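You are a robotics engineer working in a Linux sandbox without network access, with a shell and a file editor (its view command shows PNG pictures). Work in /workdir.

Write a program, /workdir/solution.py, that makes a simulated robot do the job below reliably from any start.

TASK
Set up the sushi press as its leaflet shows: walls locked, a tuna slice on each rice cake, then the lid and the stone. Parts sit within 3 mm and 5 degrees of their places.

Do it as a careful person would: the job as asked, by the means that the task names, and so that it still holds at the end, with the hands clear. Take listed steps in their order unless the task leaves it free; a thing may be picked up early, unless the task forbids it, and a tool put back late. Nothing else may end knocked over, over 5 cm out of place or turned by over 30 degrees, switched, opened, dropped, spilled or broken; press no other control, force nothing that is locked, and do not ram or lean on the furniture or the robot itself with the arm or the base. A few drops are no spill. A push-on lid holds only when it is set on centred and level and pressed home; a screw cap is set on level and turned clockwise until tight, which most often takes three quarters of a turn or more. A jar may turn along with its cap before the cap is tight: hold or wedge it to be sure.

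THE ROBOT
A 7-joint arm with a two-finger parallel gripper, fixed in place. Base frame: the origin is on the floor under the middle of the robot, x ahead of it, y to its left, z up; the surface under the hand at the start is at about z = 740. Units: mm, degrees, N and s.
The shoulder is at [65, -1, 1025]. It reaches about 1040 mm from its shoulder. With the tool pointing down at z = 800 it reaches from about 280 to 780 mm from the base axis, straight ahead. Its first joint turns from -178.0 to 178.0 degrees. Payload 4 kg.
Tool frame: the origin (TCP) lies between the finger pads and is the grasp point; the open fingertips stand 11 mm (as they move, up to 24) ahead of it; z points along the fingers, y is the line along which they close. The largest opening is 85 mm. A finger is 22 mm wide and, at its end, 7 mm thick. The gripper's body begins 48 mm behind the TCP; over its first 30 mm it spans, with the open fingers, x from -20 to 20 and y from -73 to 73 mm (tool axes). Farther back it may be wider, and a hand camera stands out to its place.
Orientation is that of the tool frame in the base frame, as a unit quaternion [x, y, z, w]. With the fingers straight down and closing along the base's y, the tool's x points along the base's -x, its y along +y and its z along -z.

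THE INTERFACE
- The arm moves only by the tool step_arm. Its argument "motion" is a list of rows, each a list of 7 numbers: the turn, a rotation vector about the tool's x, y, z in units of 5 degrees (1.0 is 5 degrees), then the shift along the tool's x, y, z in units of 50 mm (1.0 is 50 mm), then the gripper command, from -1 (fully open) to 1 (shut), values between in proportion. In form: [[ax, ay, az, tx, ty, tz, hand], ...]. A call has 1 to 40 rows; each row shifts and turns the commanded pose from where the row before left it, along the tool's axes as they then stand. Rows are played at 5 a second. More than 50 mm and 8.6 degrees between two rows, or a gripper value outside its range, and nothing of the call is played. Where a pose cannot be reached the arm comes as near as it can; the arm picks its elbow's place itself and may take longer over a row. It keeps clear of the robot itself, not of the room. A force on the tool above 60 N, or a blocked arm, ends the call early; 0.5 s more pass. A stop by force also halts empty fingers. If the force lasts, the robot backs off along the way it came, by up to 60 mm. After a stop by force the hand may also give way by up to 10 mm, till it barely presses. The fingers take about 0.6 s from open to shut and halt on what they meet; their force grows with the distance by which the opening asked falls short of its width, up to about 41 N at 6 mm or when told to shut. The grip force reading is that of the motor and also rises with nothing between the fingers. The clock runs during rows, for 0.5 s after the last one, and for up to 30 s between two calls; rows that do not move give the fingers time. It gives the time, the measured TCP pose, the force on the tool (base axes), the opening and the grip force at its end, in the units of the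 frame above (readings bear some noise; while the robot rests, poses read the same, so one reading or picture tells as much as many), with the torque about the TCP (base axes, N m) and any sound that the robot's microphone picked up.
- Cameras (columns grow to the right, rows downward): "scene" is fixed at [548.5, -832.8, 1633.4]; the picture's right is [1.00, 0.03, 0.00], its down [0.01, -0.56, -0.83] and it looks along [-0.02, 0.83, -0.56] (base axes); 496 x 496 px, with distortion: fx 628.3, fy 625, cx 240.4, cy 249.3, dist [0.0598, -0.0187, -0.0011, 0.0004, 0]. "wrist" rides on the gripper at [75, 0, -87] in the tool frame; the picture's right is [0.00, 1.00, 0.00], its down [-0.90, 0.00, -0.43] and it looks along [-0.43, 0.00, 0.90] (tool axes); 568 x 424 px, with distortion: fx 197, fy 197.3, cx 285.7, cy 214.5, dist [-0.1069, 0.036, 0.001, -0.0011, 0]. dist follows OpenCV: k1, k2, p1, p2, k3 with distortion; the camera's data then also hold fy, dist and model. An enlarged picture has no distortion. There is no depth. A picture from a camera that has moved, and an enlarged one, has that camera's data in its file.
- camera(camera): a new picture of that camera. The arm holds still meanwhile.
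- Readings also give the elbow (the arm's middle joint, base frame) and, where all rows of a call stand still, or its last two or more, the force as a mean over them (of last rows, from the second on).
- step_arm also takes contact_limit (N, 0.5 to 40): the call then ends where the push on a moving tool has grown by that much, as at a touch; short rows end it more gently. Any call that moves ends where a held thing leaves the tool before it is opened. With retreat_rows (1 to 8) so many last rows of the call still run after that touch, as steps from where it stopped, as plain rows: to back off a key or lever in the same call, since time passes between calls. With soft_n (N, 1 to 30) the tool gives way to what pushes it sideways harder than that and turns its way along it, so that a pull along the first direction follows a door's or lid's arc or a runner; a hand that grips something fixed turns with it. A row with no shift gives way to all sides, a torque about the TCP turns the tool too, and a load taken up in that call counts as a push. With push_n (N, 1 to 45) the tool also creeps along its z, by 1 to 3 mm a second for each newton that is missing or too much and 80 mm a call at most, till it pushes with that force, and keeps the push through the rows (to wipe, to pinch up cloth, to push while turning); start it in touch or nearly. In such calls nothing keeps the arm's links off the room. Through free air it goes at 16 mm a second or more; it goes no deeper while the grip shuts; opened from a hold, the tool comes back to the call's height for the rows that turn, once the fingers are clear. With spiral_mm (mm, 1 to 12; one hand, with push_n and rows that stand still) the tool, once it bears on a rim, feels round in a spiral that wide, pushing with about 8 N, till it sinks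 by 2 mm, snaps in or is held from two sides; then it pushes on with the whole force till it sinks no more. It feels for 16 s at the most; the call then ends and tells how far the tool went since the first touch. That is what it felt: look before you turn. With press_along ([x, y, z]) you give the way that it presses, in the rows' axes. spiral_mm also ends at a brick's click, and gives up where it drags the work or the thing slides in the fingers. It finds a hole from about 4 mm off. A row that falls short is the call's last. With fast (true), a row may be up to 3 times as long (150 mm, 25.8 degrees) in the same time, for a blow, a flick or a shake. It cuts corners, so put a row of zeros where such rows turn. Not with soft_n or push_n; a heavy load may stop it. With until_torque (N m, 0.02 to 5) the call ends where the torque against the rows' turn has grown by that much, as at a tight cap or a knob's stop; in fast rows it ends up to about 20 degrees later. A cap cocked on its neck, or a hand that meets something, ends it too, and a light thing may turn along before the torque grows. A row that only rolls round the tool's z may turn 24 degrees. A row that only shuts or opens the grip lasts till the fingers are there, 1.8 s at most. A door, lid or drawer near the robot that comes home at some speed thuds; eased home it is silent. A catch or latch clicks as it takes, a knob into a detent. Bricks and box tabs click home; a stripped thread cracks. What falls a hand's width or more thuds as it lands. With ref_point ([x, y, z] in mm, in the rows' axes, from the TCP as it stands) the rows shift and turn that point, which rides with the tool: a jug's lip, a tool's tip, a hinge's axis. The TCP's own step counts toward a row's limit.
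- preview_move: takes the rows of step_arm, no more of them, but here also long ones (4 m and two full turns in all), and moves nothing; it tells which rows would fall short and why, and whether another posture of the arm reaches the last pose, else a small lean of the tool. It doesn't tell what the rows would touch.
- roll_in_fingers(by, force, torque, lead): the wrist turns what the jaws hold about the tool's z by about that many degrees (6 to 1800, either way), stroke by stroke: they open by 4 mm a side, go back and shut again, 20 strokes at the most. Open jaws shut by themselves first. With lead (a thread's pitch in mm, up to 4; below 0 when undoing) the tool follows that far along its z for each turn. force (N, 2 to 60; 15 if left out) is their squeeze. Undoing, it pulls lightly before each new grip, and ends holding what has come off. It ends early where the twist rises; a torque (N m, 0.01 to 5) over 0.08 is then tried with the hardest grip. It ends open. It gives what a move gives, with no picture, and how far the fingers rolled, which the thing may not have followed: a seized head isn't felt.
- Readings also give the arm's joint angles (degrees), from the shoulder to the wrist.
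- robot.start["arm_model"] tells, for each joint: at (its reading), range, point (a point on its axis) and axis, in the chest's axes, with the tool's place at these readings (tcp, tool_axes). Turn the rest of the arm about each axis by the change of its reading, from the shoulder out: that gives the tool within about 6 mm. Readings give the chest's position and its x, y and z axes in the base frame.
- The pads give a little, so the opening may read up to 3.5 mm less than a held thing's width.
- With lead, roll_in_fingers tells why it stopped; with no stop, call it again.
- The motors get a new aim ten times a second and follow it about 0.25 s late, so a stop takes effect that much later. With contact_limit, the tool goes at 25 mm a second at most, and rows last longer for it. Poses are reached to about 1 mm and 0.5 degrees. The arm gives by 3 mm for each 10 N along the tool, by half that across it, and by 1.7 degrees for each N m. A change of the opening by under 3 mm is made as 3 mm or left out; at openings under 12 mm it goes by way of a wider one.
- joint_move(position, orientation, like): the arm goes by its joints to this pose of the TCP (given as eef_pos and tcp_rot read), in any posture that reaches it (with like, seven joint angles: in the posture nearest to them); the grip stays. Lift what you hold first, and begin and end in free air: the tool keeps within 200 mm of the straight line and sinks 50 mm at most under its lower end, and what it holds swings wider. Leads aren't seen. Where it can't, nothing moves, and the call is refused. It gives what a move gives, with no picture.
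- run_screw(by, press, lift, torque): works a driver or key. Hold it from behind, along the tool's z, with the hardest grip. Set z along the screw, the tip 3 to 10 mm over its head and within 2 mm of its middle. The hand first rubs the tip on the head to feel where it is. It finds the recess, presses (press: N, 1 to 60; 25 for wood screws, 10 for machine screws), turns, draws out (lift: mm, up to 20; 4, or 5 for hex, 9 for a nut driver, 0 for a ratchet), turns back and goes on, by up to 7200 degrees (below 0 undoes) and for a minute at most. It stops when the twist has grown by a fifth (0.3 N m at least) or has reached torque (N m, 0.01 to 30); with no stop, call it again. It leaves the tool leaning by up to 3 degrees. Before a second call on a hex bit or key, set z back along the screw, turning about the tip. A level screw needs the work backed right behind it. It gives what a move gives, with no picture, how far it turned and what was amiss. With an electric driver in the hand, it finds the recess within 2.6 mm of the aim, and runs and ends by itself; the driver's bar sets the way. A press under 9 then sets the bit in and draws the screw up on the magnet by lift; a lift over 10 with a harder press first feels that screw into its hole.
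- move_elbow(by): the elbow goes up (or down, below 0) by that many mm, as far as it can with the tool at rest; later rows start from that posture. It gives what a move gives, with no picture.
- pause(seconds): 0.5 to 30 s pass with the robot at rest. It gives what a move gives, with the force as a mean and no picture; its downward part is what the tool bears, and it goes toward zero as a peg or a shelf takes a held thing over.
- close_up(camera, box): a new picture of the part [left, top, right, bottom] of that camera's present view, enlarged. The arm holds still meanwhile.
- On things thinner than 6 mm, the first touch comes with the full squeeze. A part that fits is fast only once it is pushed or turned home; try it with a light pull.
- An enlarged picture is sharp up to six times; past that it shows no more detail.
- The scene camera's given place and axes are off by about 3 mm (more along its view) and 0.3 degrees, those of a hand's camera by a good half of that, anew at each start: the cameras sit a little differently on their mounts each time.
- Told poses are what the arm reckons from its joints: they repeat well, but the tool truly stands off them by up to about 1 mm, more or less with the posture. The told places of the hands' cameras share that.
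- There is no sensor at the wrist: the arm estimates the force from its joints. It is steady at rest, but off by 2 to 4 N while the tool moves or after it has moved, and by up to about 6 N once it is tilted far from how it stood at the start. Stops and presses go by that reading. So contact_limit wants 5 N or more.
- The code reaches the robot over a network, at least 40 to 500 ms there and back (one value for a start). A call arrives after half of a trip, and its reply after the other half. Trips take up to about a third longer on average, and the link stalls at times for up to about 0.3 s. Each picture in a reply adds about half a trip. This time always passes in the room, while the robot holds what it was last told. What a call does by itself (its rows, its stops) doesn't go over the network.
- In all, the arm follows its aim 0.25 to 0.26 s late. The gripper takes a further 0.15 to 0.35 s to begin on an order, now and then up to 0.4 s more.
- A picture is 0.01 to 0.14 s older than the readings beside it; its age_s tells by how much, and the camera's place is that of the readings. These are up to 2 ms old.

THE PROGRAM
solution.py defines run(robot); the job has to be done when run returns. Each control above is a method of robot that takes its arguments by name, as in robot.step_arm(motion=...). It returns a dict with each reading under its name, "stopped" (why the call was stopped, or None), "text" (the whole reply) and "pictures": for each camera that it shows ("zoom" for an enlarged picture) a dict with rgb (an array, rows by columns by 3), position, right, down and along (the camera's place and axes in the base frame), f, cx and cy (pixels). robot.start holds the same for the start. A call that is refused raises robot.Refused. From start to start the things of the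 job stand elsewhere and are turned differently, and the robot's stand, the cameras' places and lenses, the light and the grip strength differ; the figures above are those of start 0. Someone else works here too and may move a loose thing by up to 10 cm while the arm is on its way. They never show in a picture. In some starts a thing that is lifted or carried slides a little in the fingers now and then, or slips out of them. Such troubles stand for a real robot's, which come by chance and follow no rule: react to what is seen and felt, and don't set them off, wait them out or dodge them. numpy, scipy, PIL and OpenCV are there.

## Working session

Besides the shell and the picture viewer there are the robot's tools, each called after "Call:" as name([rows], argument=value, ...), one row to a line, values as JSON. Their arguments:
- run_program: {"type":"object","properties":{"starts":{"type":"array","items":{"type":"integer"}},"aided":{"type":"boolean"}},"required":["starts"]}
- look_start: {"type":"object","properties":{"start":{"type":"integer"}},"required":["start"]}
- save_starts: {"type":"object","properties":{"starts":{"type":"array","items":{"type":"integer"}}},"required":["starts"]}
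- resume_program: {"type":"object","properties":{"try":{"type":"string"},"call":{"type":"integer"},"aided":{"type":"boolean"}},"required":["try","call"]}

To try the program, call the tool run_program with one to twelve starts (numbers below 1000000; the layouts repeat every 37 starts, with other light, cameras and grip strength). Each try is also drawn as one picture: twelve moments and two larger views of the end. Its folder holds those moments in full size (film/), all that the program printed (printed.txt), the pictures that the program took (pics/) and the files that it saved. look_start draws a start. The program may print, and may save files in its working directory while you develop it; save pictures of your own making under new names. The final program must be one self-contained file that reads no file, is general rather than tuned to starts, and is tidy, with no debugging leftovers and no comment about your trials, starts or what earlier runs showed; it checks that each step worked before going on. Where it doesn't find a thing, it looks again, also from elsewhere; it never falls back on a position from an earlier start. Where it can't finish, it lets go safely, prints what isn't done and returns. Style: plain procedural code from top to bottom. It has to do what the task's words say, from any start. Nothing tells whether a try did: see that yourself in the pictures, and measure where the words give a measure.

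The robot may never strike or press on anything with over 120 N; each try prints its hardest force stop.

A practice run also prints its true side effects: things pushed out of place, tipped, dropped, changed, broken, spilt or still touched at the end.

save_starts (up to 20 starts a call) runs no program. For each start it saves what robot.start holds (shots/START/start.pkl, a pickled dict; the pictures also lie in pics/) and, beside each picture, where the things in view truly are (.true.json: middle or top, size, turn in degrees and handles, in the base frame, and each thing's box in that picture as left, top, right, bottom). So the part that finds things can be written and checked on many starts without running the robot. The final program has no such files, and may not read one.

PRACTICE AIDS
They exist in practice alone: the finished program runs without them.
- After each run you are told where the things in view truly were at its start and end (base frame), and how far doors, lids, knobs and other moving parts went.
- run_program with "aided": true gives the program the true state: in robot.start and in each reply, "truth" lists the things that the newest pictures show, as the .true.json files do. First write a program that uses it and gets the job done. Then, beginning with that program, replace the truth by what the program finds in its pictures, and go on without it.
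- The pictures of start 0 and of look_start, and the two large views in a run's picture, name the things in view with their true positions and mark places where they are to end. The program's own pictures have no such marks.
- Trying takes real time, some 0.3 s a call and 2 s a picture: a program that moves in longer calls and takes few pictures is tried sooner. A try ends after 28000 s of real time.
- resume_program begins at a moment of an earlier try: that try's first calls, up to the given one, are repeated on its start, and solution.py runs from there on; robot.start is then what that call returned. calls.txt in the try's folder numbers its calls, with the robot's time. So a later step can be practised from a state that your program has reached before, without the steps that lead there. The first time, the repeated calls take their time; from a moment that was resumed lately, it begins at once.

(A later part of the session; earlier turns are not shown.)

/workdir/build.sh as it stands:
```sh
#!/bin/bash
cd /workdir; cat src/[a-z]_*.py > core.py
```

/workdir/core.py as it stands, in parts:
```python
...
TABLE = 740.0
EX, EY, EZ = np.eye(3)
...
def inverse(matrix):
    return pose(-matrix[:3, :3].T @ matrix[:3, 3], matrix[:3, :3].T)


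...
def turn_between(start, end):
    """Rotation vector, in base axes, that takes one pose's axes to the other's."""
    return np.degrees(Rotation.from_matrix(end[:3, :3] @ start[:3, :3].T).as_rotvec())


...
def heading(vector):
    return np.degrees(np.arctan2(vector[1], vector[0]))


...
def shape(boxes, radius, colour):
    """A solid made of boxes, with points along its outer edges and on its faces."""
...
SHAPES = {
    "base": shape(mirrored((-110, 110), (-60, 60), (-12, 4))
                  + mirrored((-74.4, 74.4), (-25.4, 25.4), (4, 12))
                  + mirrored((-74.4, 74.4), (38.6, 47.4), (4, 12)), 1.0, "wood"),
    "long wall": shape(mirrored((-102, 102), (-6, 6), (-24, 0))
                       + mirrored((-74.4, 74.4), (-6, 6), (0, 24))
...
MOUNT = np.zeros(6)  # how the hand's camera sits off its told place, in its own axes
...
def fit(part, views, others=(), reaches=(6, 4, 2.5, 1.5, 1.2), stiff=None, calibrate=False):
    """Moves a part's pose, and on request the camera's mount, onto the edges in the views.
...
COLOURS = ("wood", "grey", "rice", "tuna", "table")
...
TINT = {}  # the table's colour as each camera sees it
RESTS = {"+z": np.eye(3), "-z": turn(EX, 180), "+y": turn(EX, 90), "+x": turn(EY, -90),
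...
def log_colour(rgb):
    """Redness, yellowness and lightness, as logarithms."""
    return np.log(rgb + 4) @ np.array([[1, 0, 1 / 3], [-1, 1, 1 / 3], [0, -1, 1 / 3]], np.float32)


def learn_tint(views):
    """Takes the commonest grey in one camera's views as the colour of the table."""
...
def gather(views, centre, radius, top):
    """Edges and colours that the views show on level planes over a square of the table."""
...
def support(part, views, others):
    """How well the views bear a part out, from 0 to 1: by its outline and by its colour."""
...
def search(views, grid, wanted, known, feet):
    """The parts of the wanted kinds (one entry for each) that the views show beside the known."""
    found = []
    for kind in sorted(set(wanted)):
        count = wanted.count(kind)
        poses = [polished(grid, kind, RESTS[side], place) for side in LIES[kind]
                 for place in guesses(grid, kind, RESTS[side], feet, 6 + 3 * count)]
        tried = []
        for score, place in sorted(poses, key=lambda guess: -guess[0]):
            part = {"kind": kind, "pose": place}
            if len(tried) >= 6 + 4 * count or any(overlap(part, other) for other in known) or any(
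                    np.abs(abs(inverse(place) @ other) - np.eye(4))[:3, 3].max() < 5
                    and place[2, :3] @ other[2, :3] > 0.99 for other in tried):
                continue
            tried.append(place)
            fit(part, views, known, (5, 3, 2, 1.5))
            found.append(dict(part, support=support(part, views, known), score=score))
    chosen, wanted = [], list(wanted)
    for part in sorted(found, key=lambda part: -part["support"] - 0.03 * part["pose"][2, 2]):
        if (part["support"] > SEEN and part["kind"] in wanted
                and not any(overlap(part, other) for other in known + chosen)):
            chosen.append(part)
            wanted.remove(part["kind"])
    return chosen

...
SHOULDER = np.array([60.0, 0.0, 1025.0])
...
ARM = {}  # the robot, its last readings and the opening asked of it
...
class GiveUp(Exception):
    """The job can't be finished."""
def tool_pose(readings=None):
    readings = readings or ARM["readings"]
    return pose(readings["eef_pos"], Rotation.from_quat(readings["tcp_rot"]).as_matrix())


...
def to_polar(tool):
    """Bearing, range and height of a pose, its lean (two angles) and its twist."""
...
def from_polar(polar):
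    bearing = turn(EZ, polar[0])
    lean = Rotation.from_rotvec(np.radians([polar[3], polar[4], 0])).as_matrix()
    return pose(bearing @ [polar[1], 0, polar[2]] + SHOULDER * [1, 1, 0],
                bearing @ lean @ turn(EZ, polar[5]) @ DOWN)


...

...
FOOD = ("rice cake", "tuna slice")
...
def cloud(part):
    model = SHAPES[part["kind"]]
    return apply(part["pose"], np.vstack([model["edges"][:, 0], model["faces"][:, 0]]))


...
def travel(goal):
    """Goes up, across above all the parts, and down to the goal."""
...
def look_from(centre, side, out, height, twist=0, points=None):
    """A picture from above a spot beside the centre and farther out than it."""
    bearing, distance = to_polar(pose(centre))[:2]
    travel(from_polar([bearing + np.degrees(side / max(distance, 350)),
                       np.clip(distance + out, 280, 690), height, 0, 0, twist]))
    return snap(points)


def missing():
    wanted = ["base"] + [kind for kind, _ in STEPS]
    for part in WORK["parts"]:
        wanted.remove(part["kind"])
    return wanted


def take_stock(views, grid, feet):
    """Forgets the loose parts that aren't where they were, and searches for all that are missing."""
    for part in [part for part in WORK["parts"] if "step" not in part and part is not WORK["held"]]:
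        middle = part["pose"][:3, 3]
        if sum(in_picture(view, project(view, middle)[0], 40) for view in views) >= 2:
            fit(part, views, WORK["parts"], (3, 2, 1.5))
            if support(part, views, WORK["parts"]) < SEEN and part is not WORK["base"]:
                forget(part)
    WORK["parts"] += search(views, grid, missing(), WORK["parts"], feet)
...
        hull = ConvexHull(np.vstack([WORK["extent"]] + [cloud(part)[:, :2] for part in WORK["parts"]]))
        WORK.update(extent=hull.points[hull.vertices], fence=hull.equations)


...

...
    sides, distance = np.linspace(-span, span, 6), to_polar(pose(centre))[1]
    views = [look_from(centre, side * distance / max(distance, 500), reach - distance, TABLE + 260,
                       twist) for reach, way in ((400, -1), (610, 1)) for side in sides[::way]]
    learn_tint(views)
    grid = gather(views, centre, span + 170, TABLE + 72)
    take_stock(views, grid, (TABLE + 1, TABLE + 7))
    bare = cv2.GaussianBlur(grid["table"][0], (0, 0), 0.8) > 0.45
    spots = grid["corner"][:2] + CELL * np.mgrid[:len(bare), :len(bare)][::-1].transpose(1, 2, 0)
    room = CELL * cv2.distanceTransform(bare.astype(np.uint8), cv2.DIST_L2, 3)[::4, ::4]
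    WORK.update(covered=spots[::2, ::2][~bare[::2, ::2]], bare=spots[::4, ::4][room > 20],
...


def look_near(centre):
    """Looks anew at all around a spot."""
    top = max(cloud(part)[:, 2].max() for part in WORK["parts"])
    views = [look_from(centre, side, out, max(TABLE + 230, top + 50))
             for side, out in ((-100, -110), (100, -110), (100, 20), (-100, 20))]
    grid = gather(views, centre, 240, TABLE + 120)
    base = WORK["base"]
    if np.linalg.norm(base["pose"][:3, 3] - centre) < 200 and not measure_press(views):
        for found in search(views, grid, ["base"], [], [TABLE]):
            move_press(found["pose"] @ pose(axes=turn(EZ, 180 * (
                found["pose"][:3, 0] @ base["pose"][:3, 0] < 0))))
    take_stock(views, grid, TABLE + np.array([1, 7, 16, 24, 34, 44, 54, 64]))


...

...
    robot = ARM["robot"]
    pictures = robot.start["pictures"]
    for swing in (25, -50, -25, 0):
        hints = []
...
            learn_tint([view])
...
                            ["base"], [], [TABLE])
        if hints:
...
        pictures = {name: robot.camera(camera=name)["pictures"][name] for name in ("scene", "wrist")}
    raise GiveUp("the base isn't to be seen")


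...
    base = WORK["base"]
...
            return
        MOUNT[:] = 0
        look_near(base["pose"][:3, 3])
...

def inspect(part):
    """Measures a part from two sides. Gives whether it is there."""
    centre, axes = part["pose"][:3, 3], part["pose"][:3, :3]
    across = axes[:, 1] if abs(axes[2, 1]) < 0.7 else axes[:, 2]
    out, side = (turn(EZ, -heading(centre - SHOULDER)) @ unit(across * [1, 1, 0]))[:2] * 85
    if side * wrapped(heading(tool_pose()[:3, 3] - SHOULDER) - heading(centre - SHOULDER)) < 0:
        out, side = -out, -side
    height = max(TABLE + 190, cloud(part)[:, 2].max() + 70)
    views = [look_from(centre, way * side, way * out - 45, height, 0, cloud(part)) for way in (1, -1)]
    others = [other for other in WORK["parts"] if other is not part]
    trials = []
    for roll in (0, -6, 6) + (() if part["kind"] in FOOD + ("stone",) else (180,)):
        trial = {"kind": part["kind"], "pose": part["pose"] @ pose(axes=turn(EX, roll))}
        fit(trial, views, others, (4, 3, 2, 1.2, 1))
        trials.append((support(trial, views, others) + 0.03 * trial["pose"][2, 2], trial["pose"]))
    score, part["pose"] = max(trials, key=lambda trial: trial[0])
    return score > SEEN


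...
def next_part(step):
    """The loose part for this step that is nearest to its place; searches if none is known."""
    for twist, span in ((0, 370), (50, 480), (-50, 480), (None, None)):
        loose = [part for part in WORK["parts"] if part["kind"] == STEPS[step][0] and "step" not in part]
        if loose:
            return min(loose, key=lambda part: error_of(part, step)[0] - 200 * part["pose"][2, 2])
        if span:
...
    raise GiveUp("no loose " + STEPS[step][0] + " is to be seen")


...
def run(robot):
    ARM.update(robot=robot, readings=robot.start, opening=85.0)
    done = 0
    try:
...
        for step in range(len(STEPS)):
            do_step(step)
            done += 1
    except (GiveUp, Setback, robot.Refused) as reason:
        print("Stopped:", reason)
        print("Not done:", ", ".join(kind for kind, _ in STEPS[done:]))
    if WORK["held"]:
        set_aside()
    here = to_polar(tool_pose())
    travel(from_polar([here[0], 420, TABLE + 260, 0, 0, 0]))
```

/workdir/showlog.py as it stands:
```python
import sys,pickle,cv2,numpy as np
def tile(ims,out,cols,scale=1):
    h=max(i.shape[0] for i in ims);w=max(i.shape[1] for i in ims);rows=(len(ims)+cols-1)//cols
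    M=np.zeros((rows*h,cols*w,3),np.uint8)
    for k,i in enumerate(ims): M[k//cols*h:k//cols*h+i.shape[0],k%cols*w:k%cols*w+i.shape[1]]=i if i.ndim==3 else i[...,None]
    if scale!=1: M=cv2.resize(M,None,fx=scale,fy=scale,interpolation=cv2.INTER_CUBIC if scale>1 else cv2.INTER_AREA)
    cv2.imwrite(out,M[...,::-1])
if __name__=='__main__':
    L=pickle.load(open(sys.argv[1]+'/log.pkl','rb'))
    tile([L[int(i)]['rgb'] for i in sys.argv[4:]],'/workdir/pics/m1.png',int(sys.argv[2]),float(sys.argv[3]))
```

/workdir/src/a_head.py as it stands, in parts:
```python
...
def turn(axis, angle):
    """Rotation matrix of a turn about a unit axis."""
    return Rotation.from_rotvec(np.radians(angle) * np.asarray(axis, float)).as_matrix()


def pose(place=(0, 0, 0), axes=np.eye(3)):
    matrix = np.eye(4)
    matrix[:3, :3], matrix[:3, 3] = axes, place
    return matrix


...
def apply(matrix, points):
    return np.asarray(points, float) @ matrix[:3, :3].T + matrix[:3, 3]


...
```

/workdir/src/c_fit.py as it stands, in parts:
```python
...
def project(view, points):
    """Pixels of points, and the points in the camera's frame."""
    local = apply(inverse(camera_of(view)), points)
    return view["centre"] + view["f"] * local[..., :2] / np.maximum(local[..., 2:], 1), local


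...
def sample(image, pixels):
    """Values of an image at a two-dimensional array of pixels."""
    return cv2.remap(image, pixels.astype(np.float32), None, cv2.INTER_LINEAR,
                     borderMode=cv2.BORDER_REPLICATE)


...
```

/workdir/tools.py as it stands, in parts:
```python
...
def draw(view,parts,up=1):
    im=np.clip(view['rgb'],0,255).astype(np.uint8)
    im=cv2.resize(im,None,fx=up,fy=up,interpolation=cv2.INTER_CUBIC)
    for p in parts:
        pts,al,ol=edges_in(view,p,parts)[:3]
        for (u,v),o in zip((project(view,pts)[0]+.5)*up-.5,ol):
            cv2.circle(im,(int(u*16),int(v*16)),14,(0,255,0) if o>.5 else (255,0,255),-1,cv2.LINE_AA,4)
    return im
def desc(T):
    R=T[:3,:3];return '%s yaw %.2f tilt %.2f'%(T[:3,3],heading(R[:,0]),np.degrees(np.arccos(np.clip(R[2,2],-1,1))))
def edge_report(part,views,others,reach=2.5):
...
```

```bash
cd /workdir && python - <<'E'
s=open('src/g_work.py').read()
a=s.index('def find_base');b=s.index('def missing')
s=s[:a]+s[b:]
s=s.replace('''def survey(twist=0, span=370):
    """Looks over the table to both sides of the base, and maps where it is bare."""
    centre = WORK["base"]["pose"][:3, 3]
''','''def survey(centre, twist=0, span=370):
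    """Looks over the table to both sides of a spot, finds parts, and maps where it is bare."""
''')
s=s.replace('''                room=room[room > 20], extent=WORK.get("extent", SHOULDER[None, :2]))
    widen_fence()
''','''                room=room[room > 20])
    return views
''')
s=s.replace('''    WORK["parts"] += search(views, grid, missing(), WORK["parts"], feet)
''','''    WORK["parts"] += search(views, grid, missing(), WORK["parts"], feet)
    if WORK["parts"]:
        hull = ConvexHull(np.vstack([WORK["extent"]] + [cloud(part)[:, :2] for part in WORK["parts"]]))
        WORK.update(extent=hull.points[hull.vertices], fence=hull.equations)
''')
a=s.index('def widen_fence');b=s.index('def look_near')
s=s[:a]+s[b:]
s=s.replace("    widen_fence()\n","")
s=s.replace('''def inspect(part):''','''def find_things():
    """Surveys the table where the first pictures hint at the base. Gives the survey's views."""
    robot = ARM["robot"]
    pictures = robot.start["pictures"]
    for swing in (25, -50, -25, 0):
        hints = []
        for view in (make_view(pictures["scene"]),
                     make_view(pictures["wrist"], tool_pose(), ARM["readings"]["gripper_width"])):
            learn_tint([view])
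            hints += search([view], gather([view], SHOULDER + 300 * EX, 750, TABLE + 28),
                            ["base"], [], [TABLE])
        if hints:
            centre = max(hints, key=lambda hint: hint["support"] * hint["score"])["pose"][:3, 3]
            views = survey(centre)
            for base in [part for part in WORK["parts"] if part["kind"] == "base"]:
                WORK["base"] = base
                if np.linalg.norm(base["pose"][:3, 3] - centre) > 100 or missing():
                    views += survey(base["pose"][:3, 3], 30)
                return views
        travel(from_polar([to_polar(tool_pose())[0] + swing, 450, TABLE + 330, 0, 0, 0]))
        pictures = {name: robot.camera(camera=name)["pictures"][name] for name in ("scene", "wrist")}
    raise GiveUp("the base isn't to be seen")


def calibrate(earlier):
    """Finds how the hand's camera sits by looking at the base from all round."""
    base = WORK["base"]
    for _ in range(3):
        views = [look_from(base["pose"][:3, 3], 0, 0, TABLE + height, twist, cloud(base))
                 for height, twist in [(260, 0), (260, 110), (140, 110), (140, 0), (140, -110),
                                       (260, -110)]]
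        others = [part for part in WORK["parts"] if part is not base]
        trial = dict(base)
        fit(trial, views, others, (5, 3, 2, 1.5, 1.2, 1, 1), calibrate=True)
        if min(support(trial, [view], others) for view in views) > SEEN:
            base["pose"] = trial["pose"]
            for part in others:
                fit(part, earlier, WORK["parts"])
            return
        MOUNT[:] = 0
        look_near(base["pose"][:3, 3])
    raise GiveUp("the base can't be measured")


def inspect(part):''')
s=s.replace("survey(twist, span)",'survey(WORK["base"]["pose"][:3, 3], twist, span)')
s=s.replace('''        find_base()
        survey()
''','''        calibrate(find_things())
''')
s=s.replace('''SEEN = 0.55  # the support from which a part counts as being there
''','')
open('src/g_work.py','w').write(s)
s=open('src/f_plan.py').read()
s=s.replace('''WORK = {"parts": [], "base": None, "held": None}  # also what the survey tells of the table''','''# The parts as last seen, the outline of the robot and of all places where parts were (extent,
# with its sides as the fence), and what the survey adds about the table.
WORK = {"parts": [], "base": None, "held": None, "extent": SHOULDER[None, :2]}''')
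open('src/f_plan.py','w').write(s)
s=open('src/d_find.py').read()
s=s.replace('''TINT = {}''','''SEEN = 0.58  # the support from which a part counts as being there
TINT = {}''').replace('part["support"] > 0.3','part["support"] > SEEN')
open('src/d_find.py','w').write(s)
E
./build.sh
cat > harness.py <<'E'
"""dev harness: logs what core does; solution.py = 'from harness import run'"""
import sys,pickle,time,traceback,os; sys.path.insert(0,'/workdir')
import numpy as np,cv2
import core as C
from tools import draw,desc
np.set_printoptions(suppress=True,precision=2,linewidth=200)
LOG=[];N=[0]
def P(*a): print('[%6.1f]'%C.ARM['readings'].get('time',0),*a)
def wrap(name,after=None,before=None):
    f=getattr(C,name)
    def g(*a,**k):
        if before: before(*a,**k)
        t=time.process_time()
        r=f(*a,**k)
        if after: after(r,time.process_time()-t,*a,**k)
        return r
    setattr(C,name,g)
def state(): return dict(parts=[dict(p) for p in C.WORK['parts']],mount=C.MOUNT.copy(),tint=dict(C.TINT))
mv=C.make_view
def make_view(p,t=None,w=None):
    v=mv(p,t,w);v['n']=len(LOG)
    LOG.append(dict(picture={k:x for k,x in p.items()},tool=t,width=w,tag=TAG[0],**state()));VIEWS.append(v);return v
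VIEWS=[];TAG=['']
C.make_view=make_view
def overlay(tag,k=1,parts=None):
    for v in VIEWS[-k:]:
        LOG[v['n']]['after']=state()
        cv2.imwrite('o%03d_%s.jpg'%(v['n'],tag),draw(v,parts or C.WORK['parts'])[...,::-1],[1,88])
def rel(p):
    T=C.inverse(C.WORK['base']['pose'])@p['pose']
    return 'rel %s rot %s'%(T[:3,3],C.turn_between(np.eye(4),T) if abs(T[0,0])>.99 and T[0,0]>0 else np.r_[np.degrees(T[2,1]),np.degrees(-T[2,0]),C.heading(T[:,0])])
def sup(p,k=1): return C.support(p,VIEWS[-k:],C.WORK['parts'])
def listing(*a,**k):
    for p in C.WORK['parts']:
        if 'step' not in p: print('      ',p['kind'],desc(p['pose']),'s%.2f'%p.get('support',0))
    P('missing',C.missing())
def tag(n): return lambda *a,**k:TAG.__setitem__(0,n)
wrap('survey',listing,tag('survey'))
wrap('look_near',lambda r,t,c:(P('look_near',c,'cpu %.0f'%t),listing(),overlay('near',4)),tag('near'))
wrap('calibrate',lambda r,t,e:P('mount',C.MOUNT,'base',desc(C.WORK['base']['pose'])),tag('calib'))
wrap('inspect',lambda r,t,p:(P('inspect',p['kind'],r,desc(p['pose']),'s%.2f'%sup(p,2)),overlay('inspect',2)),tag('inspect'))
def plan_after(r,t,p,g,stops):
    if 'of' not in p:
        P('plan stops',stops,'cpu %.1f'%t,r and 'cost %.1f width %g open %g release %g lift %.1f grip %s from %s to %s'%(r['cost'],r['width'],r['opening'],r['release'],r['lift'],r['grip'][:3,3],C.to_polar(p['pose']@r['grip']).round(),C.to_polar(r['goal']@r['grip']).round()))
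wrap('plan',plan_after)
def closing(p,w):
    v=VIEWS[-1];P('  hover',desc(p['pose']),'s%.2f'%sup(p),'joints',np.round(C.ARM['readings']['joint angles']));overlay('hover')
wrap('close_on',None,closing)
wrap('pick',None,tag('hover'))
wrap('put',None,tag('put'))
wrap('set_opening',lambda r,t,w:P('  opening',w,'->',r))
wrap('feel_to',lambda r,t,g,f:P('  feel short %.2f'%r,'side',(g[:3,3]-C.tool_pose()[:3,3]),'F',C.ARM['readings']['wrist_force'],C.ARM['readings']['stopped'] or ''))
G=[None]
def grip_after(r,t,v):
    p=C.WORK['held'];d=C.inverse(p['grip'])@G[0]
    P('  in hand',r,'s%.2f'%sup(p),'slid(tool)',C.inverse(p['grip'])[:3,3]-C.inverse(G[0])[:3,3],C.turn_between(C.inverse(G[0]),C.inverse(p['grip'])),'w',C.ARM['readings']['gripper_width'],'f',C.ARM['readings']['finger_force'],'joints',np.round(C.ARM['readings']['joint angles']));overlay('put')
wrap('measure_grip',grip_after,lambda v:G.__setitem__(0,C.WORK['held']['grip']))
wrap('measure_press',lambda r,t,v:P('  press',r,desc(C.WORK['base']['pose']),'s%.2f'%sup(C.WORK['base'],len(v))))
wrap('sits_right',lambda r,t,p,s:(P('SITS',s,p['kind'],r,rel(p),'s%.2f'%sup(p)),overlay('sits')),tag('sits'))
wrap('play',lambda r,t,path,**k:r and not k and P('  STOP',r,C.tool_pose()[:3,3]))
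def run(robot):
    t=time.time()
    try: C.run(robot)
    except BaseException: traceback.print_exc(file=sys.stdout)
    P('end; real %.0f s cpu %.0f s, pictures %d'%(time.time()-t,time.process_time(),len(LOG)))
    pickle.dump(LOG,open('log.pkl','wb'));pickle.dump(C.WORK,open('work.pkl','wb'))
E
echo "import sys; sys.path.insert(0,'/workdir')
from harness import run" > solution.py; python -c "import harness"
```

```text
(no output)
```

Call:
run_program(starts=[1])

```text
start 1: the program ran to its end; ended at 415 s after 289 calls; force stops 0; side effects: none; picture: runs/009_start1/film.png
truly, at the start (base frame, mm): press base middle [476.0, 390.0, 752.0], turned -48.0 degrees; long press wall middle [294.0, 577.0, 772.0], turned -47.0 degrees; short press wall middle [188.0, 559.0, 772.0], turned -47.0 degrees; long press wall middle [261.0, 546.0, 772.0], turned -47.0 degrees; short press wall middle [269.0, 472.0, 772.0], turned -47.0 degrees; rice cake middle [494.0, 118.0, 754.0], turned -66.0 degrees; tuna slice middle [527.0, 46.0, 749.0], turned -66.0 degrees; rice cake middle [560.0, 148.0, 754.0], turned -66.0 degrees; tuna slice middle [593.0, 75.0, 749.0], turned -66.0 degrees; rice cake middle [625.0, 178.0, 754.0], turned -66.0 degrees; tuna slice middle [658.0, 105.0, 749.0], turned -66.0 degrees; press lid middle [61.0, 507.0, 765.0], turned 125.0 degrees; press stone middle [254.0, 390.0, 770.0], turned -14.0 degrees; draining board middle [221.0, 509.0, 747.0], turned -47.0 degrees; grinder nut middle [13.0, 734.0, 893.0], turned -45.0 degrees; grinder head middle [13.0, 734.0, 865.0], turned -45.0 degrees
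truly, at the end (base frame, mm): press base middle [476.0, 391.0, 752.0], turned -48.0 degrees; long press wall middle [501.0, 412.0, 780.0], turned -48.0 degrees; short press wall middle [531.0, 330.0, 780.0], turned -139.0 degrees; long press wall middle [453.0, 370.0, 780.0], turned -48.0 degrees; short press wall middle [423.0, 452.0, 780.0], turned -138.0 degrees; rice cake middle [494.0, 118.0, 754.0], turned -66.0 degrees; tuna slice middle [527.0, 46.0, 749.0], turned -66.0 degrees; rice cake middle [560.0, 148.0, 754.0], turned -66.0 degrees; tuna slice middle [593.0, 75.0, 749.0], turned -66.0 degrees; rice cake middle [625.0, 178.0, 754.0], turned -66.0 degrees; tuna slice middle [658.0, 105.0, 749.0], turned -66.0 degrees; press lid middle [61.0, 507.0, 765.0], turned 125.0 degrees; press stone middle [254.0, 390.0, 770.0], turned -14.0 degrees; sushi plate middle [576.0, 112.0, 744.0], turned -66.0 degrees
392.18 772.24] yaw 165.87 tilt 0.79 s0.93
       tuna slice [659.49 106.75 752.15] yaw 114.70 tilt 1.16 s0.92
       base [476.64 392.86 755.2 ] yaw 131.70 tilt 1.17 s0.91
       tuna slice [527.74  47.02 750.17] yaw 113.78 tilt 7.26 s0.91
       tuna slice [593.74  76.64 751.43] yaw 24.42 tilt 0.11 s0.85
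       rice cake [560.5  149.76 756.07] yaw 24.56 tilt 0.92 s0.95
[ 372.4] missing []
[ 378.1] inspect rice cake True [560.4  149.26 756.22] yaw 24.31 tilt 5.06 s0.95
[ 378.1] plan stops 0 cpu 0.0 cost 6.1 width 47 open 65 release 59 lift 0.0 grip [ 0.    0.   24.18] from [ 16. 522. 780.   5.   0. -82.] to [ 43. 572. 801.   0.  -1.  -2.]
Trying again: the rice cake isn't where it was
[ 392.8] look_near [559.78 149.73 756.29] cpu 2
       rice cake [626.38 179.84 756.4 ] yaw 114.35 tilt 2.64 s0.95
       lid [ 60.51 509.22 767.78] yaw 125.31 tilt 1.00 s0.95
       rice cake [494.85 119.92 756.12] yaw 114.62 tilt 2.45 s0.94
       stone [253.93 392.18 772.24] yaw 165.87 tilt 0.79 s0.93
       tuna slice [659.63 106.73 752.27] yaw 114.56 tilt 1.10 s0.92
       base [476.81 392.97 755.67] yaw 131.72 tilt 1.80 s0.91
       tuna slice [528.06  47.15 750.34] yaw 113.87 tilt 7.12 s0.91
       tuna slice [593.95  76.84 751.76] yaw 24.35 tilt 0.17 s0.85
       rice cake [560.64 149.82 756.27] yaw 24.73 tilt 0.61 s0.94
[ 392.8] missing []
[ 398.4] inspect rice cake True [560.4  149.22 756.65] yaw 24.23 tilt 4.82 s0.95
[ 398.4] plan stops 0 cpu 0.0 cost 6.1 width 47 open 65 release 59 lift 0.0 grip [ 0.    0.   24.18] from [ 16. 522. 781.   5.   1. -82.] to [ 43. 571. 802.   0.  -2.  -2.]
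Trying again: the rice cake isn't where it was
[ 412.1] look_near [559.74 149.18 756.61] cpu 2
       rice cake [626.41 179.51 756.69] yaw 114.41 tilt 2.20 s0.95
       lid [ 60.51 509.22 767.78] yaw 125.31 tilt 1.00 s0.95
       rice cake [494.92 119.76 756.39] yaw 114.55 tilt 2.65 s0.94
       stone [253.93 392.18 772.24] yaw 165.87 tilt 0.79 s0.93
       tuna slice [659.47 106.27 751.98] yaw 114.42 tilt 0.08 s0.92
       base [477.17 393.02 755.45] yaw 131.65 tilt 1.35 s0.91
       tuna slice [527.66  46.91 750.31] yaw 113.21 tilt 7.04 s0.91
       tuna slice [593.9   76.62 752.  ] yaw 24.29 tilt 0.53 s0.85
       rice cake [560.77 149.71 756.44] yaw 24.45 tilt 0.48 s0.91
[ 412.1] missing []
Stopped: the rice cake can't be brought to its place
Not done: rice cake, rice cake, rice cake, tuna slice, tuna slice, tuna slice, lid, stone
[ 415.2] end; real 306 s cpu 44 s, pictures 124
```

```bash
cd /workdir && ls runs/009_start1 | head -8; ls runs/009_start1 | tail -8; head -90 runs/009_start1/printed.txt | cut -c1-230
```

```text
calls.txt
film
film.png
log.pkl
o020_inspect.jpg
o021_inspect.jpg
o022_hover.jpg
o023_put.jpg
o120_near.jpg
o121_near.jpg
o122_near.jpg
o123_near.jpg
pics
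printed.txt
solution.py
work.pkl
       short wall [269.28 475.06 774.59] yaw 133.30 tilt 0.44 s0.96
       rice cake [626.84 180.76 756.55] yaw 114.68 tilt 2.00 s0.95
       lid [ 60.08 510.29 767.98] yaw 125.40 tilt 0.81 s0.95
       short wall [186.81 562.65 774.63] yaw 133.29 tilt 0.25 s0.95
       rice cake [561.12 150.9  756.13] yaw 24.73 tilt 1.45 s0.94
       rice cake [495.5  120.91 755.43] yaw 114.41 tilt 1.45 s0.94
       stone [253.66 393.38 772.07] yaw 166.08 tilt 0.93 s0.93
       long wall [293.51 579.53 774.29] yaw 133.33 tilt 1.27 s0.93
       tuna slice [660.18 107.76 751.89] yaw 114.56 tilt 0.92 s0.92
       base [476.34 393.17 754.48] yaw 131.79 tilt 0.53 s0.91
       tuna slice [528.41  48.16 750.08] yaw 114.10 tilt 4.26 s0.91
       long wall [260.82 548.9  775.6 ] yaw 133.31 tilt 0.86 s0.91
       tuna slice [594.65  77.85 751.94] yaw 24.27 tilt 0.54 s0.85
[  25.9] missing []
[  60.5] mount [0.02 0.05 0.01 0.44 0.83 0.54] base [476.03 391.35 754.35] yaw 131.64 tilt 0.20
[  69.2] inspect long wall True [260.98 547.49 775.44] yaw 133.07 tilt 0.32 s0.97
[  69.2] plan stops 0 cpu 0.6 cost 2.7 width 12 open 30 release 24 lift 0.0 grip [-0.   0.  26.5] from [ 70. 583. 802.   0.   0.  63.] to [ 43. 539. 809.   0.  -0.  88.]
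[  76.8]   feel short -0.18 side [0.55 0.32 0.18] F [0.0, -0.7, 0.9] 
[  76.8]   hover [260.75 547.15 774.98] yaw 133.03 tilt 0.51 s0.96 joints [ 78.  51.  16.  75. -16.  56.  74.]
[  78.3]   opening 0 -> (12.0, 36.3)
[  83.8]   in hand True s0.93 slid(tool) [-0.3  -0.05  0.25] [0.14 0.15 0.12] w 12.0 f 36.1 joints [ 52.  44.  16.  85. -14.  53.  99.]
[  83.8]   press True [475.88 391.02 754.37] yaw 131.55 tilt 0.47 s0.94
[  89.4]   feel short 3.60 side [-1.   -0.24 -3.61] F [-0.7, -0.8, 1.6] stopped in row 5: the force on the tool changed by as much as was asked; the commanded pose now lies on the row's line, as far along as the tool got
[  90.7]   opening 24 -> (24.1, 0.0)
[  92.1]   press True [476.27 391.46 754.1 ] yaw 131.64 tilt 0.60 s0.93
[  92.1] SITS 0 long wall True rel [-0.1  31.16 28.21] rot [ 0.49 -0.08  0.13] s0.96
[  97.7] inspect long wall True [293.85 578.01 775.84] yaw 133.09 tilt 0.48 s0.97
[  97.7] plan stops 0 cpu 0.0 cost 2.7 width 12 open 30 release 24 lift 0.0 grip [-0.   0.  26.5] from [ 68. 624. 802.   0.   0.  65.] to [ 43. 603. 809.  -0.  -1.  88.]
[ 105.3]   feel short -0.40 side [0.14 0.26 0.4 ] F [0.5, -0.5, 0.6] 
[ 105.3]   hover [294.3  578.14 775.4 ] yaw 133.02 tilt 0.54 s0.96 joints [ 74.  56.  15.  63. -15.  62.  74.]
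[ 106.6]   opening 0 -> (12.0, 36.0)
[ 111.5]   in hand True s0.90 slid(tool) [0.27 0.16 0.18] [ 0.1  -0.07  0.01] w 12.0 f 35.6 joints [ 51.  51.  16.  69. -14.  61.  98.]
[ 111.5]   press True [476.38 391.27 755.21] yaw 131.70 tilt 0.51 s0.94
[ 116.8]   feel short 2.51 side [-0.35 -0.74 -2.54] F [-0.3, -1.4, 4.3] 
[ 118.5]   opening 24 -> (24.1, 0.0)
[ 119.9]   press True [477.02 392.11 754.01] yaw 131.80 tilt 0.35 s0.92
[ 119.9] SITS 1 long wall True rel [ -0.11 -32.08  28.47] rot [ 0.16 -0.23  0.15] s0.96
[ 125.4] inspect short wall True [269.87 473.37 775.9 ] yaw 133.09 tilt 1.31 s0.90
[ 125.4] plan stops 0 cpu 0.4 cost 2.5 width 12 open 30 release 24 lift 0.0 grip [-0.   0.  26.5] from [ 66. 517. 802.  -0.  -1.  67.] to [ 51. 580. 808.  -0.  -0.  -9.]
[ 135.5]   feel short -0.81 side [ 0.25 -0.26  0.81] F [-0.5, -0.8, 0.9] 
[ 135.5]   hover [269.62 473.11 775.61] yaw 133.14 tilt 0.68 s0.95 joints [ 75.  44.  14.  91. -13.  47.  78.]
[ 136.7]   opening 0 -> (12.0, 35.9)
[ 142.6]   in hand True s0.92 slid(tool) [-0.12  0.04  0.3 ] [ 0.37 -0.01 -0.14] w 12.0 f 36.2 joints [ 70.  49.  37.  73. -29.  67.  11.]
[ 142.6]   press True [477.   392.27 754.42] yaw 131.82 tilt 0.31 s0.87
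[ 149.6]   feel short 3.91 side [-0.07 -0.02 -3.91] F [-0.5, -1.9, 6.3] 
[ 151.2]   opening 24 -> (24.1, 0.0)
[ 152.7]   press True [477.3  392.41 754.41] yaw 131.74 tilt 0.31 s0.86
[ 152.7] SITS 2 short wall True rel [81.15  0.11 28.42] rot [  0.2    0.17 -90.04] s0.91
[ 157.8] inspect short wall True [187.27 560.54 775.35] yaw 133.09 tilt 0.32 s0.95
[ 157.8] plan stops 0 cpu 0.0 cost 2.4 width 12 open 30 release 24 lift 0.0 grip [-0.   0.  26.5] from [ 77. 575. 802.   0.   0.  56.] to [ 35. 576. 809.   0.  -0.   7.]
[ 163.5]   feel short -0.73 side [ 0.35 -0.17  0.73] F [-0.1, -1.2, 0.6] 
[ 163.5]   hover [187.38 560.39 775.43] yaw 132.96 tilt 0.21 s0.95 joints [80. 50.  5. 77. -6. 54. 60.]
[ 164.9]   opening 0 -> (12.0, 36.6)
[ 170.8]   in hand True s0.91 slid(tool) [ 0.1  -0.18 -0.2 ] [ 0.22 -0.39 -0.25] w 12.0 f 35.5 joints [ 49.  47.  28.  74. -22.  65.  22.]
[ 170.8]   press True [476.48 391.8  754.91] yaw 131.72 tilt 0.28 s0.94
[ 178.0]   feel short 3.65 side [-0.86 -0.17 -3.66] F [0.4, -0.5, 1.5] stopped in row 13: the force on the tool changed by as much as was asked; the commanded pose now lies on the row's line, as far along as the tool got
[ 179.3]   opening 24 -> (24.1, 0.0)
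[ 180.7]   press True [476.68 391.76 755.25] yaw 131.73 tilt 0.23 s0.95
[ 180.7] SITS 3 short wall True rel [-81.42  -0.42  28.01] rot [  0.07   0.36 -90.41] s0.94
[ 184.6] inspect rice cake True [560.14 149.01 756.67] yaw 24.74 tilt 3.91 s0.94
[ 184.6] plan stops 0 cpu 0.1 cost 6.1 width 47 open 65 release 59 lift 0.0 grip [ 0.    0.   24.18] from [ 17. 522. 781.  -4.  -0. -82.] to [ 43. 572. 801.   0.  -0.  -2.]
Trying again: the rice cake isn't where it was
[ 197.9] look_near [559.63 149.98 756.51] cpu 2
       rice cake [626.4  179.64 756.47] yaw 114.18 tilt 2.22 s0.95
       lid [ 60.51 509.22 767.78] yaw 125.31 tilt 1.00 s0.95
       rice cake [494.88 119.78 756.04] yaw 114.65 tilt 2.55 s0.94
       stone [253.93 392.18 772.24] yaw 165.87 tilt 0.79 s0.93
       tuna slice [659.7  106.68 752.14] yaw 114.73 tilt 1.18 s0.92
       base [476.77 392.97 754.62] yaw 131.69 tilt 0.38 s0.91
       tuna slice [528.05  46.99 749.98] yaw 114.30 tilt 7.67 s0.91
       tuna slice [593.96  76.69 751.58] yaw 24.25 tilt 0.15 s0.85
       rice cake [560.72 149.71 756.16] yaw 24.58 tilt 0.90 s0.94
[ 197.9] missing []
[ 203.1] inspect rice cake True [560.51 149.2  757.2 ] yaw 24.28 tilt 3.71 s0.94
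[ 203.1] plan stops 0 cpu 0.0 cost 6.1 width 47 open 65 release 59 lift 0.0 grip [ 0.    0.   24.18] from [ 16. 522. 781.   4.  -0. -82.] to [ 43. 573. 801.   0.  -0.  -2.]
Trying again: the rice cake isn't where it was
[ 216.7] look_near [559.61 149.56 756.96] cpu 2
       rice cake [626.34 179.67 756.37] yaw 114.43 tilt 1.05 s0.95
       lid [ 60.51 509.22 767.78] yaw 125.31 tilt 1.00 s0.95
       rice cake [494.67 119.82 755.71] yaw 114.60 tilt 2.09 s0.94
       stone [253.93 392.18 772.24] yaw 165.87 tilt 0.79 s0.93
       tuna slice [659.56 106.59 751.73] yaw 114.42 tilt 0.63 s0.92
       base [476.91 392.96 756.71] yaw 131.69 tilt 2.91 s0.91
       tuna slice [527.71  46.86 749.67] yaw 113.93 tilt 6.98 s0.91
       tuna slice [593.91  76.73 751.37] yaw 24.32 tilt 0.38 s0.85
       rice cake [560.52 149.77 755.95] yaw 24.55 tilt 0.70 s0.93
[ 216.7] missing []
[ 221.6] inspect rice cake True [560.43 149.32 756.94] yaw 24.25 tilt 4.79 s0.95
[ 221.6] plan stops 0 cpu 0.0 cost 6.1 width 47 open 65 release 59 lift 0.0 grip [ 0.    0.   24.18] from [ 16. 523. 781.   5.   1. -82.] to [ 43. 571. 803.   0.  -3.  -2.]
Trying again: the rice cake isn't where it was
```

```bash
cd /workdir && cat >> tools.py <<'E'
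def loadlog(run):
    import glob
    return pickle.load(open(glob.glob(f'/workdir/runs/{run}*/log.pkl')[0],'rb'))
def logview(e):
    C.MOUNT[:]=e['mount'];C.TINT.update(e['tint'])
    return make_view(e['picture'],e['tool'],e['width'])
def sheet(ims,cols=3,h=420,out='/tmp/a.png'):
    ims=[cv2.resize(i,None,fx=min(h/i.shape[0],1.35*h/i.shape[1]),fy=min(h/i.shape[0],1.35*h/i.shape[1]),interpolation=cv2.INTER_AREA) for i in ims]
    w=max(i.shape[1] for i in ims);M=np.zeros((h*((len(ims)+cols-1)//cols),w*cols,3),np.uint8)
    for k,i in enumerate(ims): M[k//cols*h:k//cols*h+i.shape[0],k%cols*w:k%cols*w+i.shape[1]]=i[:h]
    cv2.imwrite(out,M[...,::-1])
E
python - <<'E'
from tools import *
L=loadlog('009')
print([(i,e['tag']) for i,e in enumerate(L)][38:46])
ims=[]
for n in (22,23,24,38,41,42):
    e=L[n];v=logview(e);print(n,v['rgb'].shape,v['f']);ims.append(draw(v,e.get('after',e)['parts']))
sheet(ims)
E
```

```text
[(38, 'put'), (39, 'sits'), (40, 'inspect'), (41, 'inspect'), (42, 'hover'), (43, 'near'), (44, 'near'), (45, 'near')]
22 (421, 568, 3) 293.3
23 (421, 568, 3) 227.4
24 (421, 568, 3) 298.2
38 (421, 568, 3) 365.8
41 (421, 568, 3) 985.4
42 (421, 568, 3) 956.0
```

View /tmp/a.png

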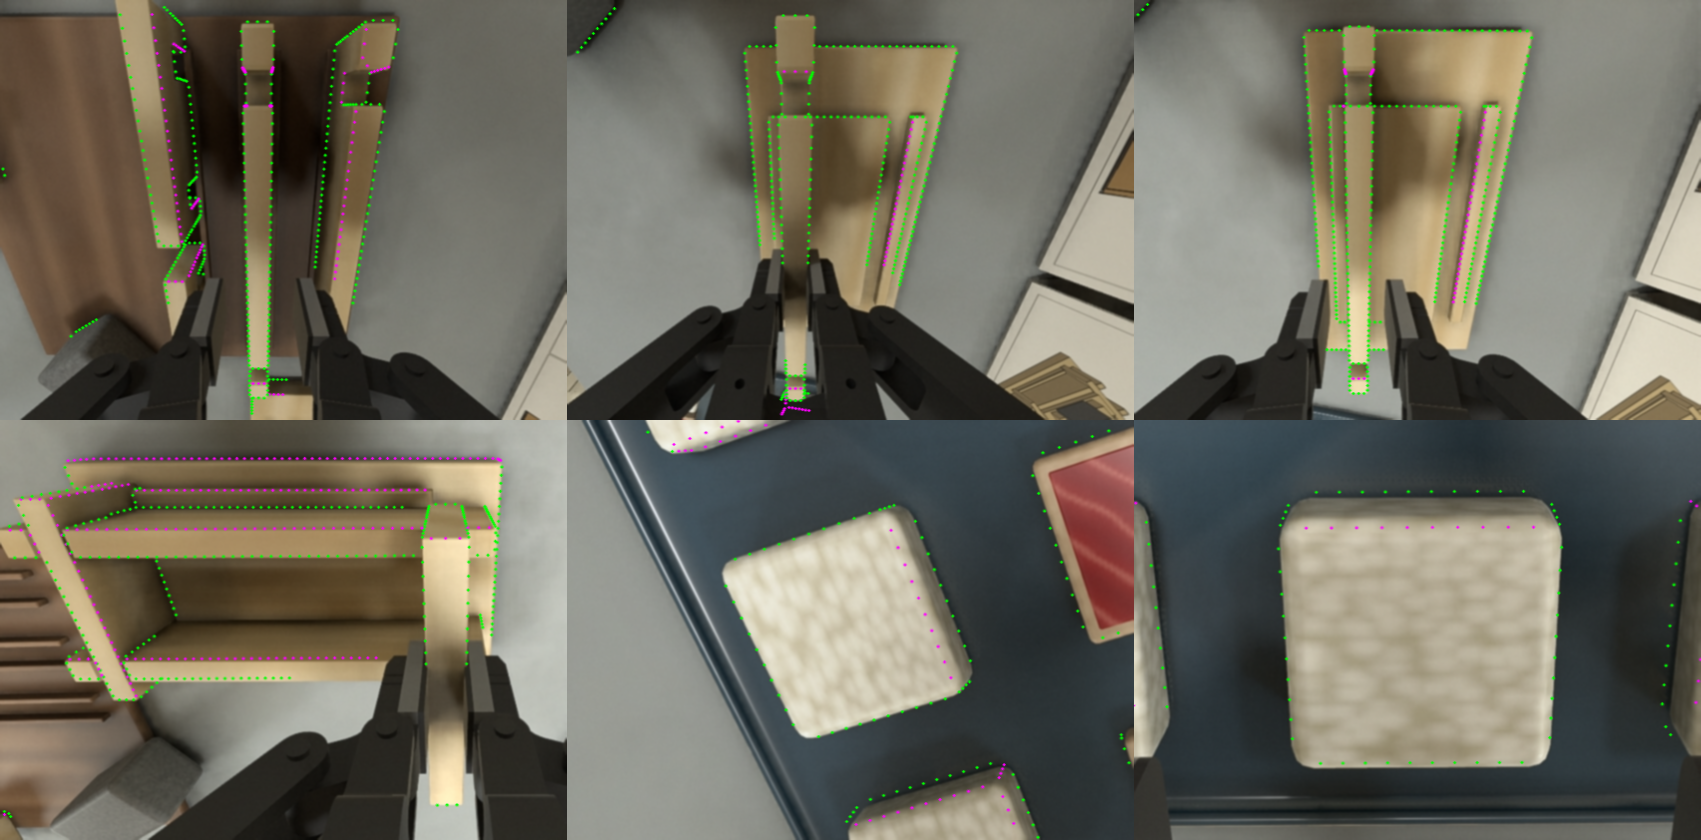

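```bash
cd /workdir && python - <<'E'
from tools import *
L=loadlog('009')
# tuna patch size from near views: ortho at top height
V=[logview(L[n]) for n in (43,44,45,46)]
t=[p for p in L[47]['parts'] if p['kind']=='tuna slice']
import glob
for p in t[:2]:
  for v in V[1:3]:
    yaw=heading(p['pose'][:3,0]);T=pose([*p['pose'][:2,3],757.3],turn(EZ,yaw))
    g=np.mgrid[-30:30:.1,-30:30:.1].transpose(1,2,0);pts=apply(T,np.dstack([g,0*g[...,:1]]))
    im=sample(v['rgb'],project(v,pts)[0]);r=im[...,0]-im[...,1]
    out=[]
    for prof in (r[:,200:400].mean(1),r[200:400].mean(0)):
        d=np.gradient(prof);out.append((d.argmin()-d.argmax())/10)
    print(out,v['f'])
v=logview(L[41]);print(log_colour(v['rgb'][150:153,510:513]).mean((0,1))-TINT[False])
# rice
V=[logview(L[n]) for n in (40,41,42)]
p=[p for p in L[42]['parts'] if p['kind']=='rice cake' and abs(p['pose'][0,3]-560)<9][0]
p['pose']=pose(p['pose'][:3,3],turn(EZ,heading(p['pose'][:3,0])))
for rad in (2,3,4,5):
    SHAPES['rice cake']['radius']=rad
    fit(p,V,(),stiff=[.001,.001,5,5,5,5]);print(rad,desc(p['pose']));edge_report(p,V,())
E
python - <<'E'
import sys;sys.path.insert(0,'/workdir')
from tools import *
v=logview(loadlog('009')[41])
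for x in range(470,520,4): print(x,log_colour(v['rgb'][100,x])-TINT[False])
E
```

```text
[np.float64(38.8), np.float64(39.0)] 286.4
[np.float64(38.8), np.float64(38.7)] 286.4
[np.float64(38.8), np.float64(38.8)] 286.4
[np.float64(39.3), np.float64(39.2)] 286.4
[ 0.16  0.18 -0.13]
2 [560.01 149.32 756.39] yaw 24.62 tilt 0.00
   ('x', 23.5, -10.0)  outl n=30 -> [22.63 -9.82] sd 0.07
   ('x', 23.5, 10.0)  outl n=30 -> [23.54  9.95] sd 0.06 crease n=30 -> [23.83  9.87] sd 0.58
   ('y', 23.5, 10.0)  outl n=60 -> [23.41 10.01] sd 0.09
   ('z', 23.5, 23.5)  outl n=24 -> [23.16 22.8 ] sd 0.16
3 [560.09 149.12 757.  ] yaw 24.63 tilt 0.00
   ('x', 23.5, -10.0)  outl n=30 -> [23.1  -9.95] sd 0.37
   ('x', 23.5, 10.0)  outl n=30 -> [23.4  10.22] sd 0.23 crease n=30 -> [24.09  9.83] sd 0.41
   ('y', 23.5, 10.0)  outl n=60 -> [23.45 10.04] sd 0.10
   ('z', 23.5, 23.5)  outl n=24 -> [23.35 23.17] sd 0.19
4 [560.07 148.99 757.37] yaw 24.61 tilt 0.00
   ('x', 23.5, -10.0)  outl n=30 -> [ 23.56 -10.09] sd 0.19
   ('x', 23.5, 10.0)  outl n=30 -> [23.42 10.02] sd 0.19 crease n=29 -> [24.23  9.79] sd 0.42
   ('y', 23.5, 10.0)  outl n=60 -> [23.52 10.01] sd 0.10
   ('z', 23.5, 23.5)  outl n=24 -> [23.48 23.57] sd 0.17
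5 [560.03 149.09 758.26] yaw 24.66 tilt 0.00
   ('x', 23.5, -10.0)  outl n=30 -> [ 23.69 -10.05] sd 0.25
   ('x', 23.5, 10.0)  outl n=30 -> [23.5  10.26] sd 0.22 crease n=23 -> [24.51  9.72] sd 0.33
   ('y', 23.5, 10.0)  outl n=60 -> [23.52 10.02] sd 0.09
   ('z', 23.5, 23.5)  outl n=24 -> [23.55 24.03] sd 0.10
470 [-0.12 -0.09 -1.06]
474 [-0.13 -0.09 -1.06]
478 [-0.11 -0.09 -1.09]
482 [-0.   -0.01 -1.08]
486 [ 0.16  0.19 -0.24]
490 [ 0.15  0.18 -0.09]
494 [ 0.15  0.17 -0.07]
498 [ 0.62  0.14 -0.7 ]
502 [ 0.8  -0.03 -0.74]
506 [ 0.86 -0.02 -0.78]
510 [ 0.85 -0.02 -0.77]
514 [ 0.85 -0.03 -0.76]
518 [ 0.84 -0.03 -0.73]
```

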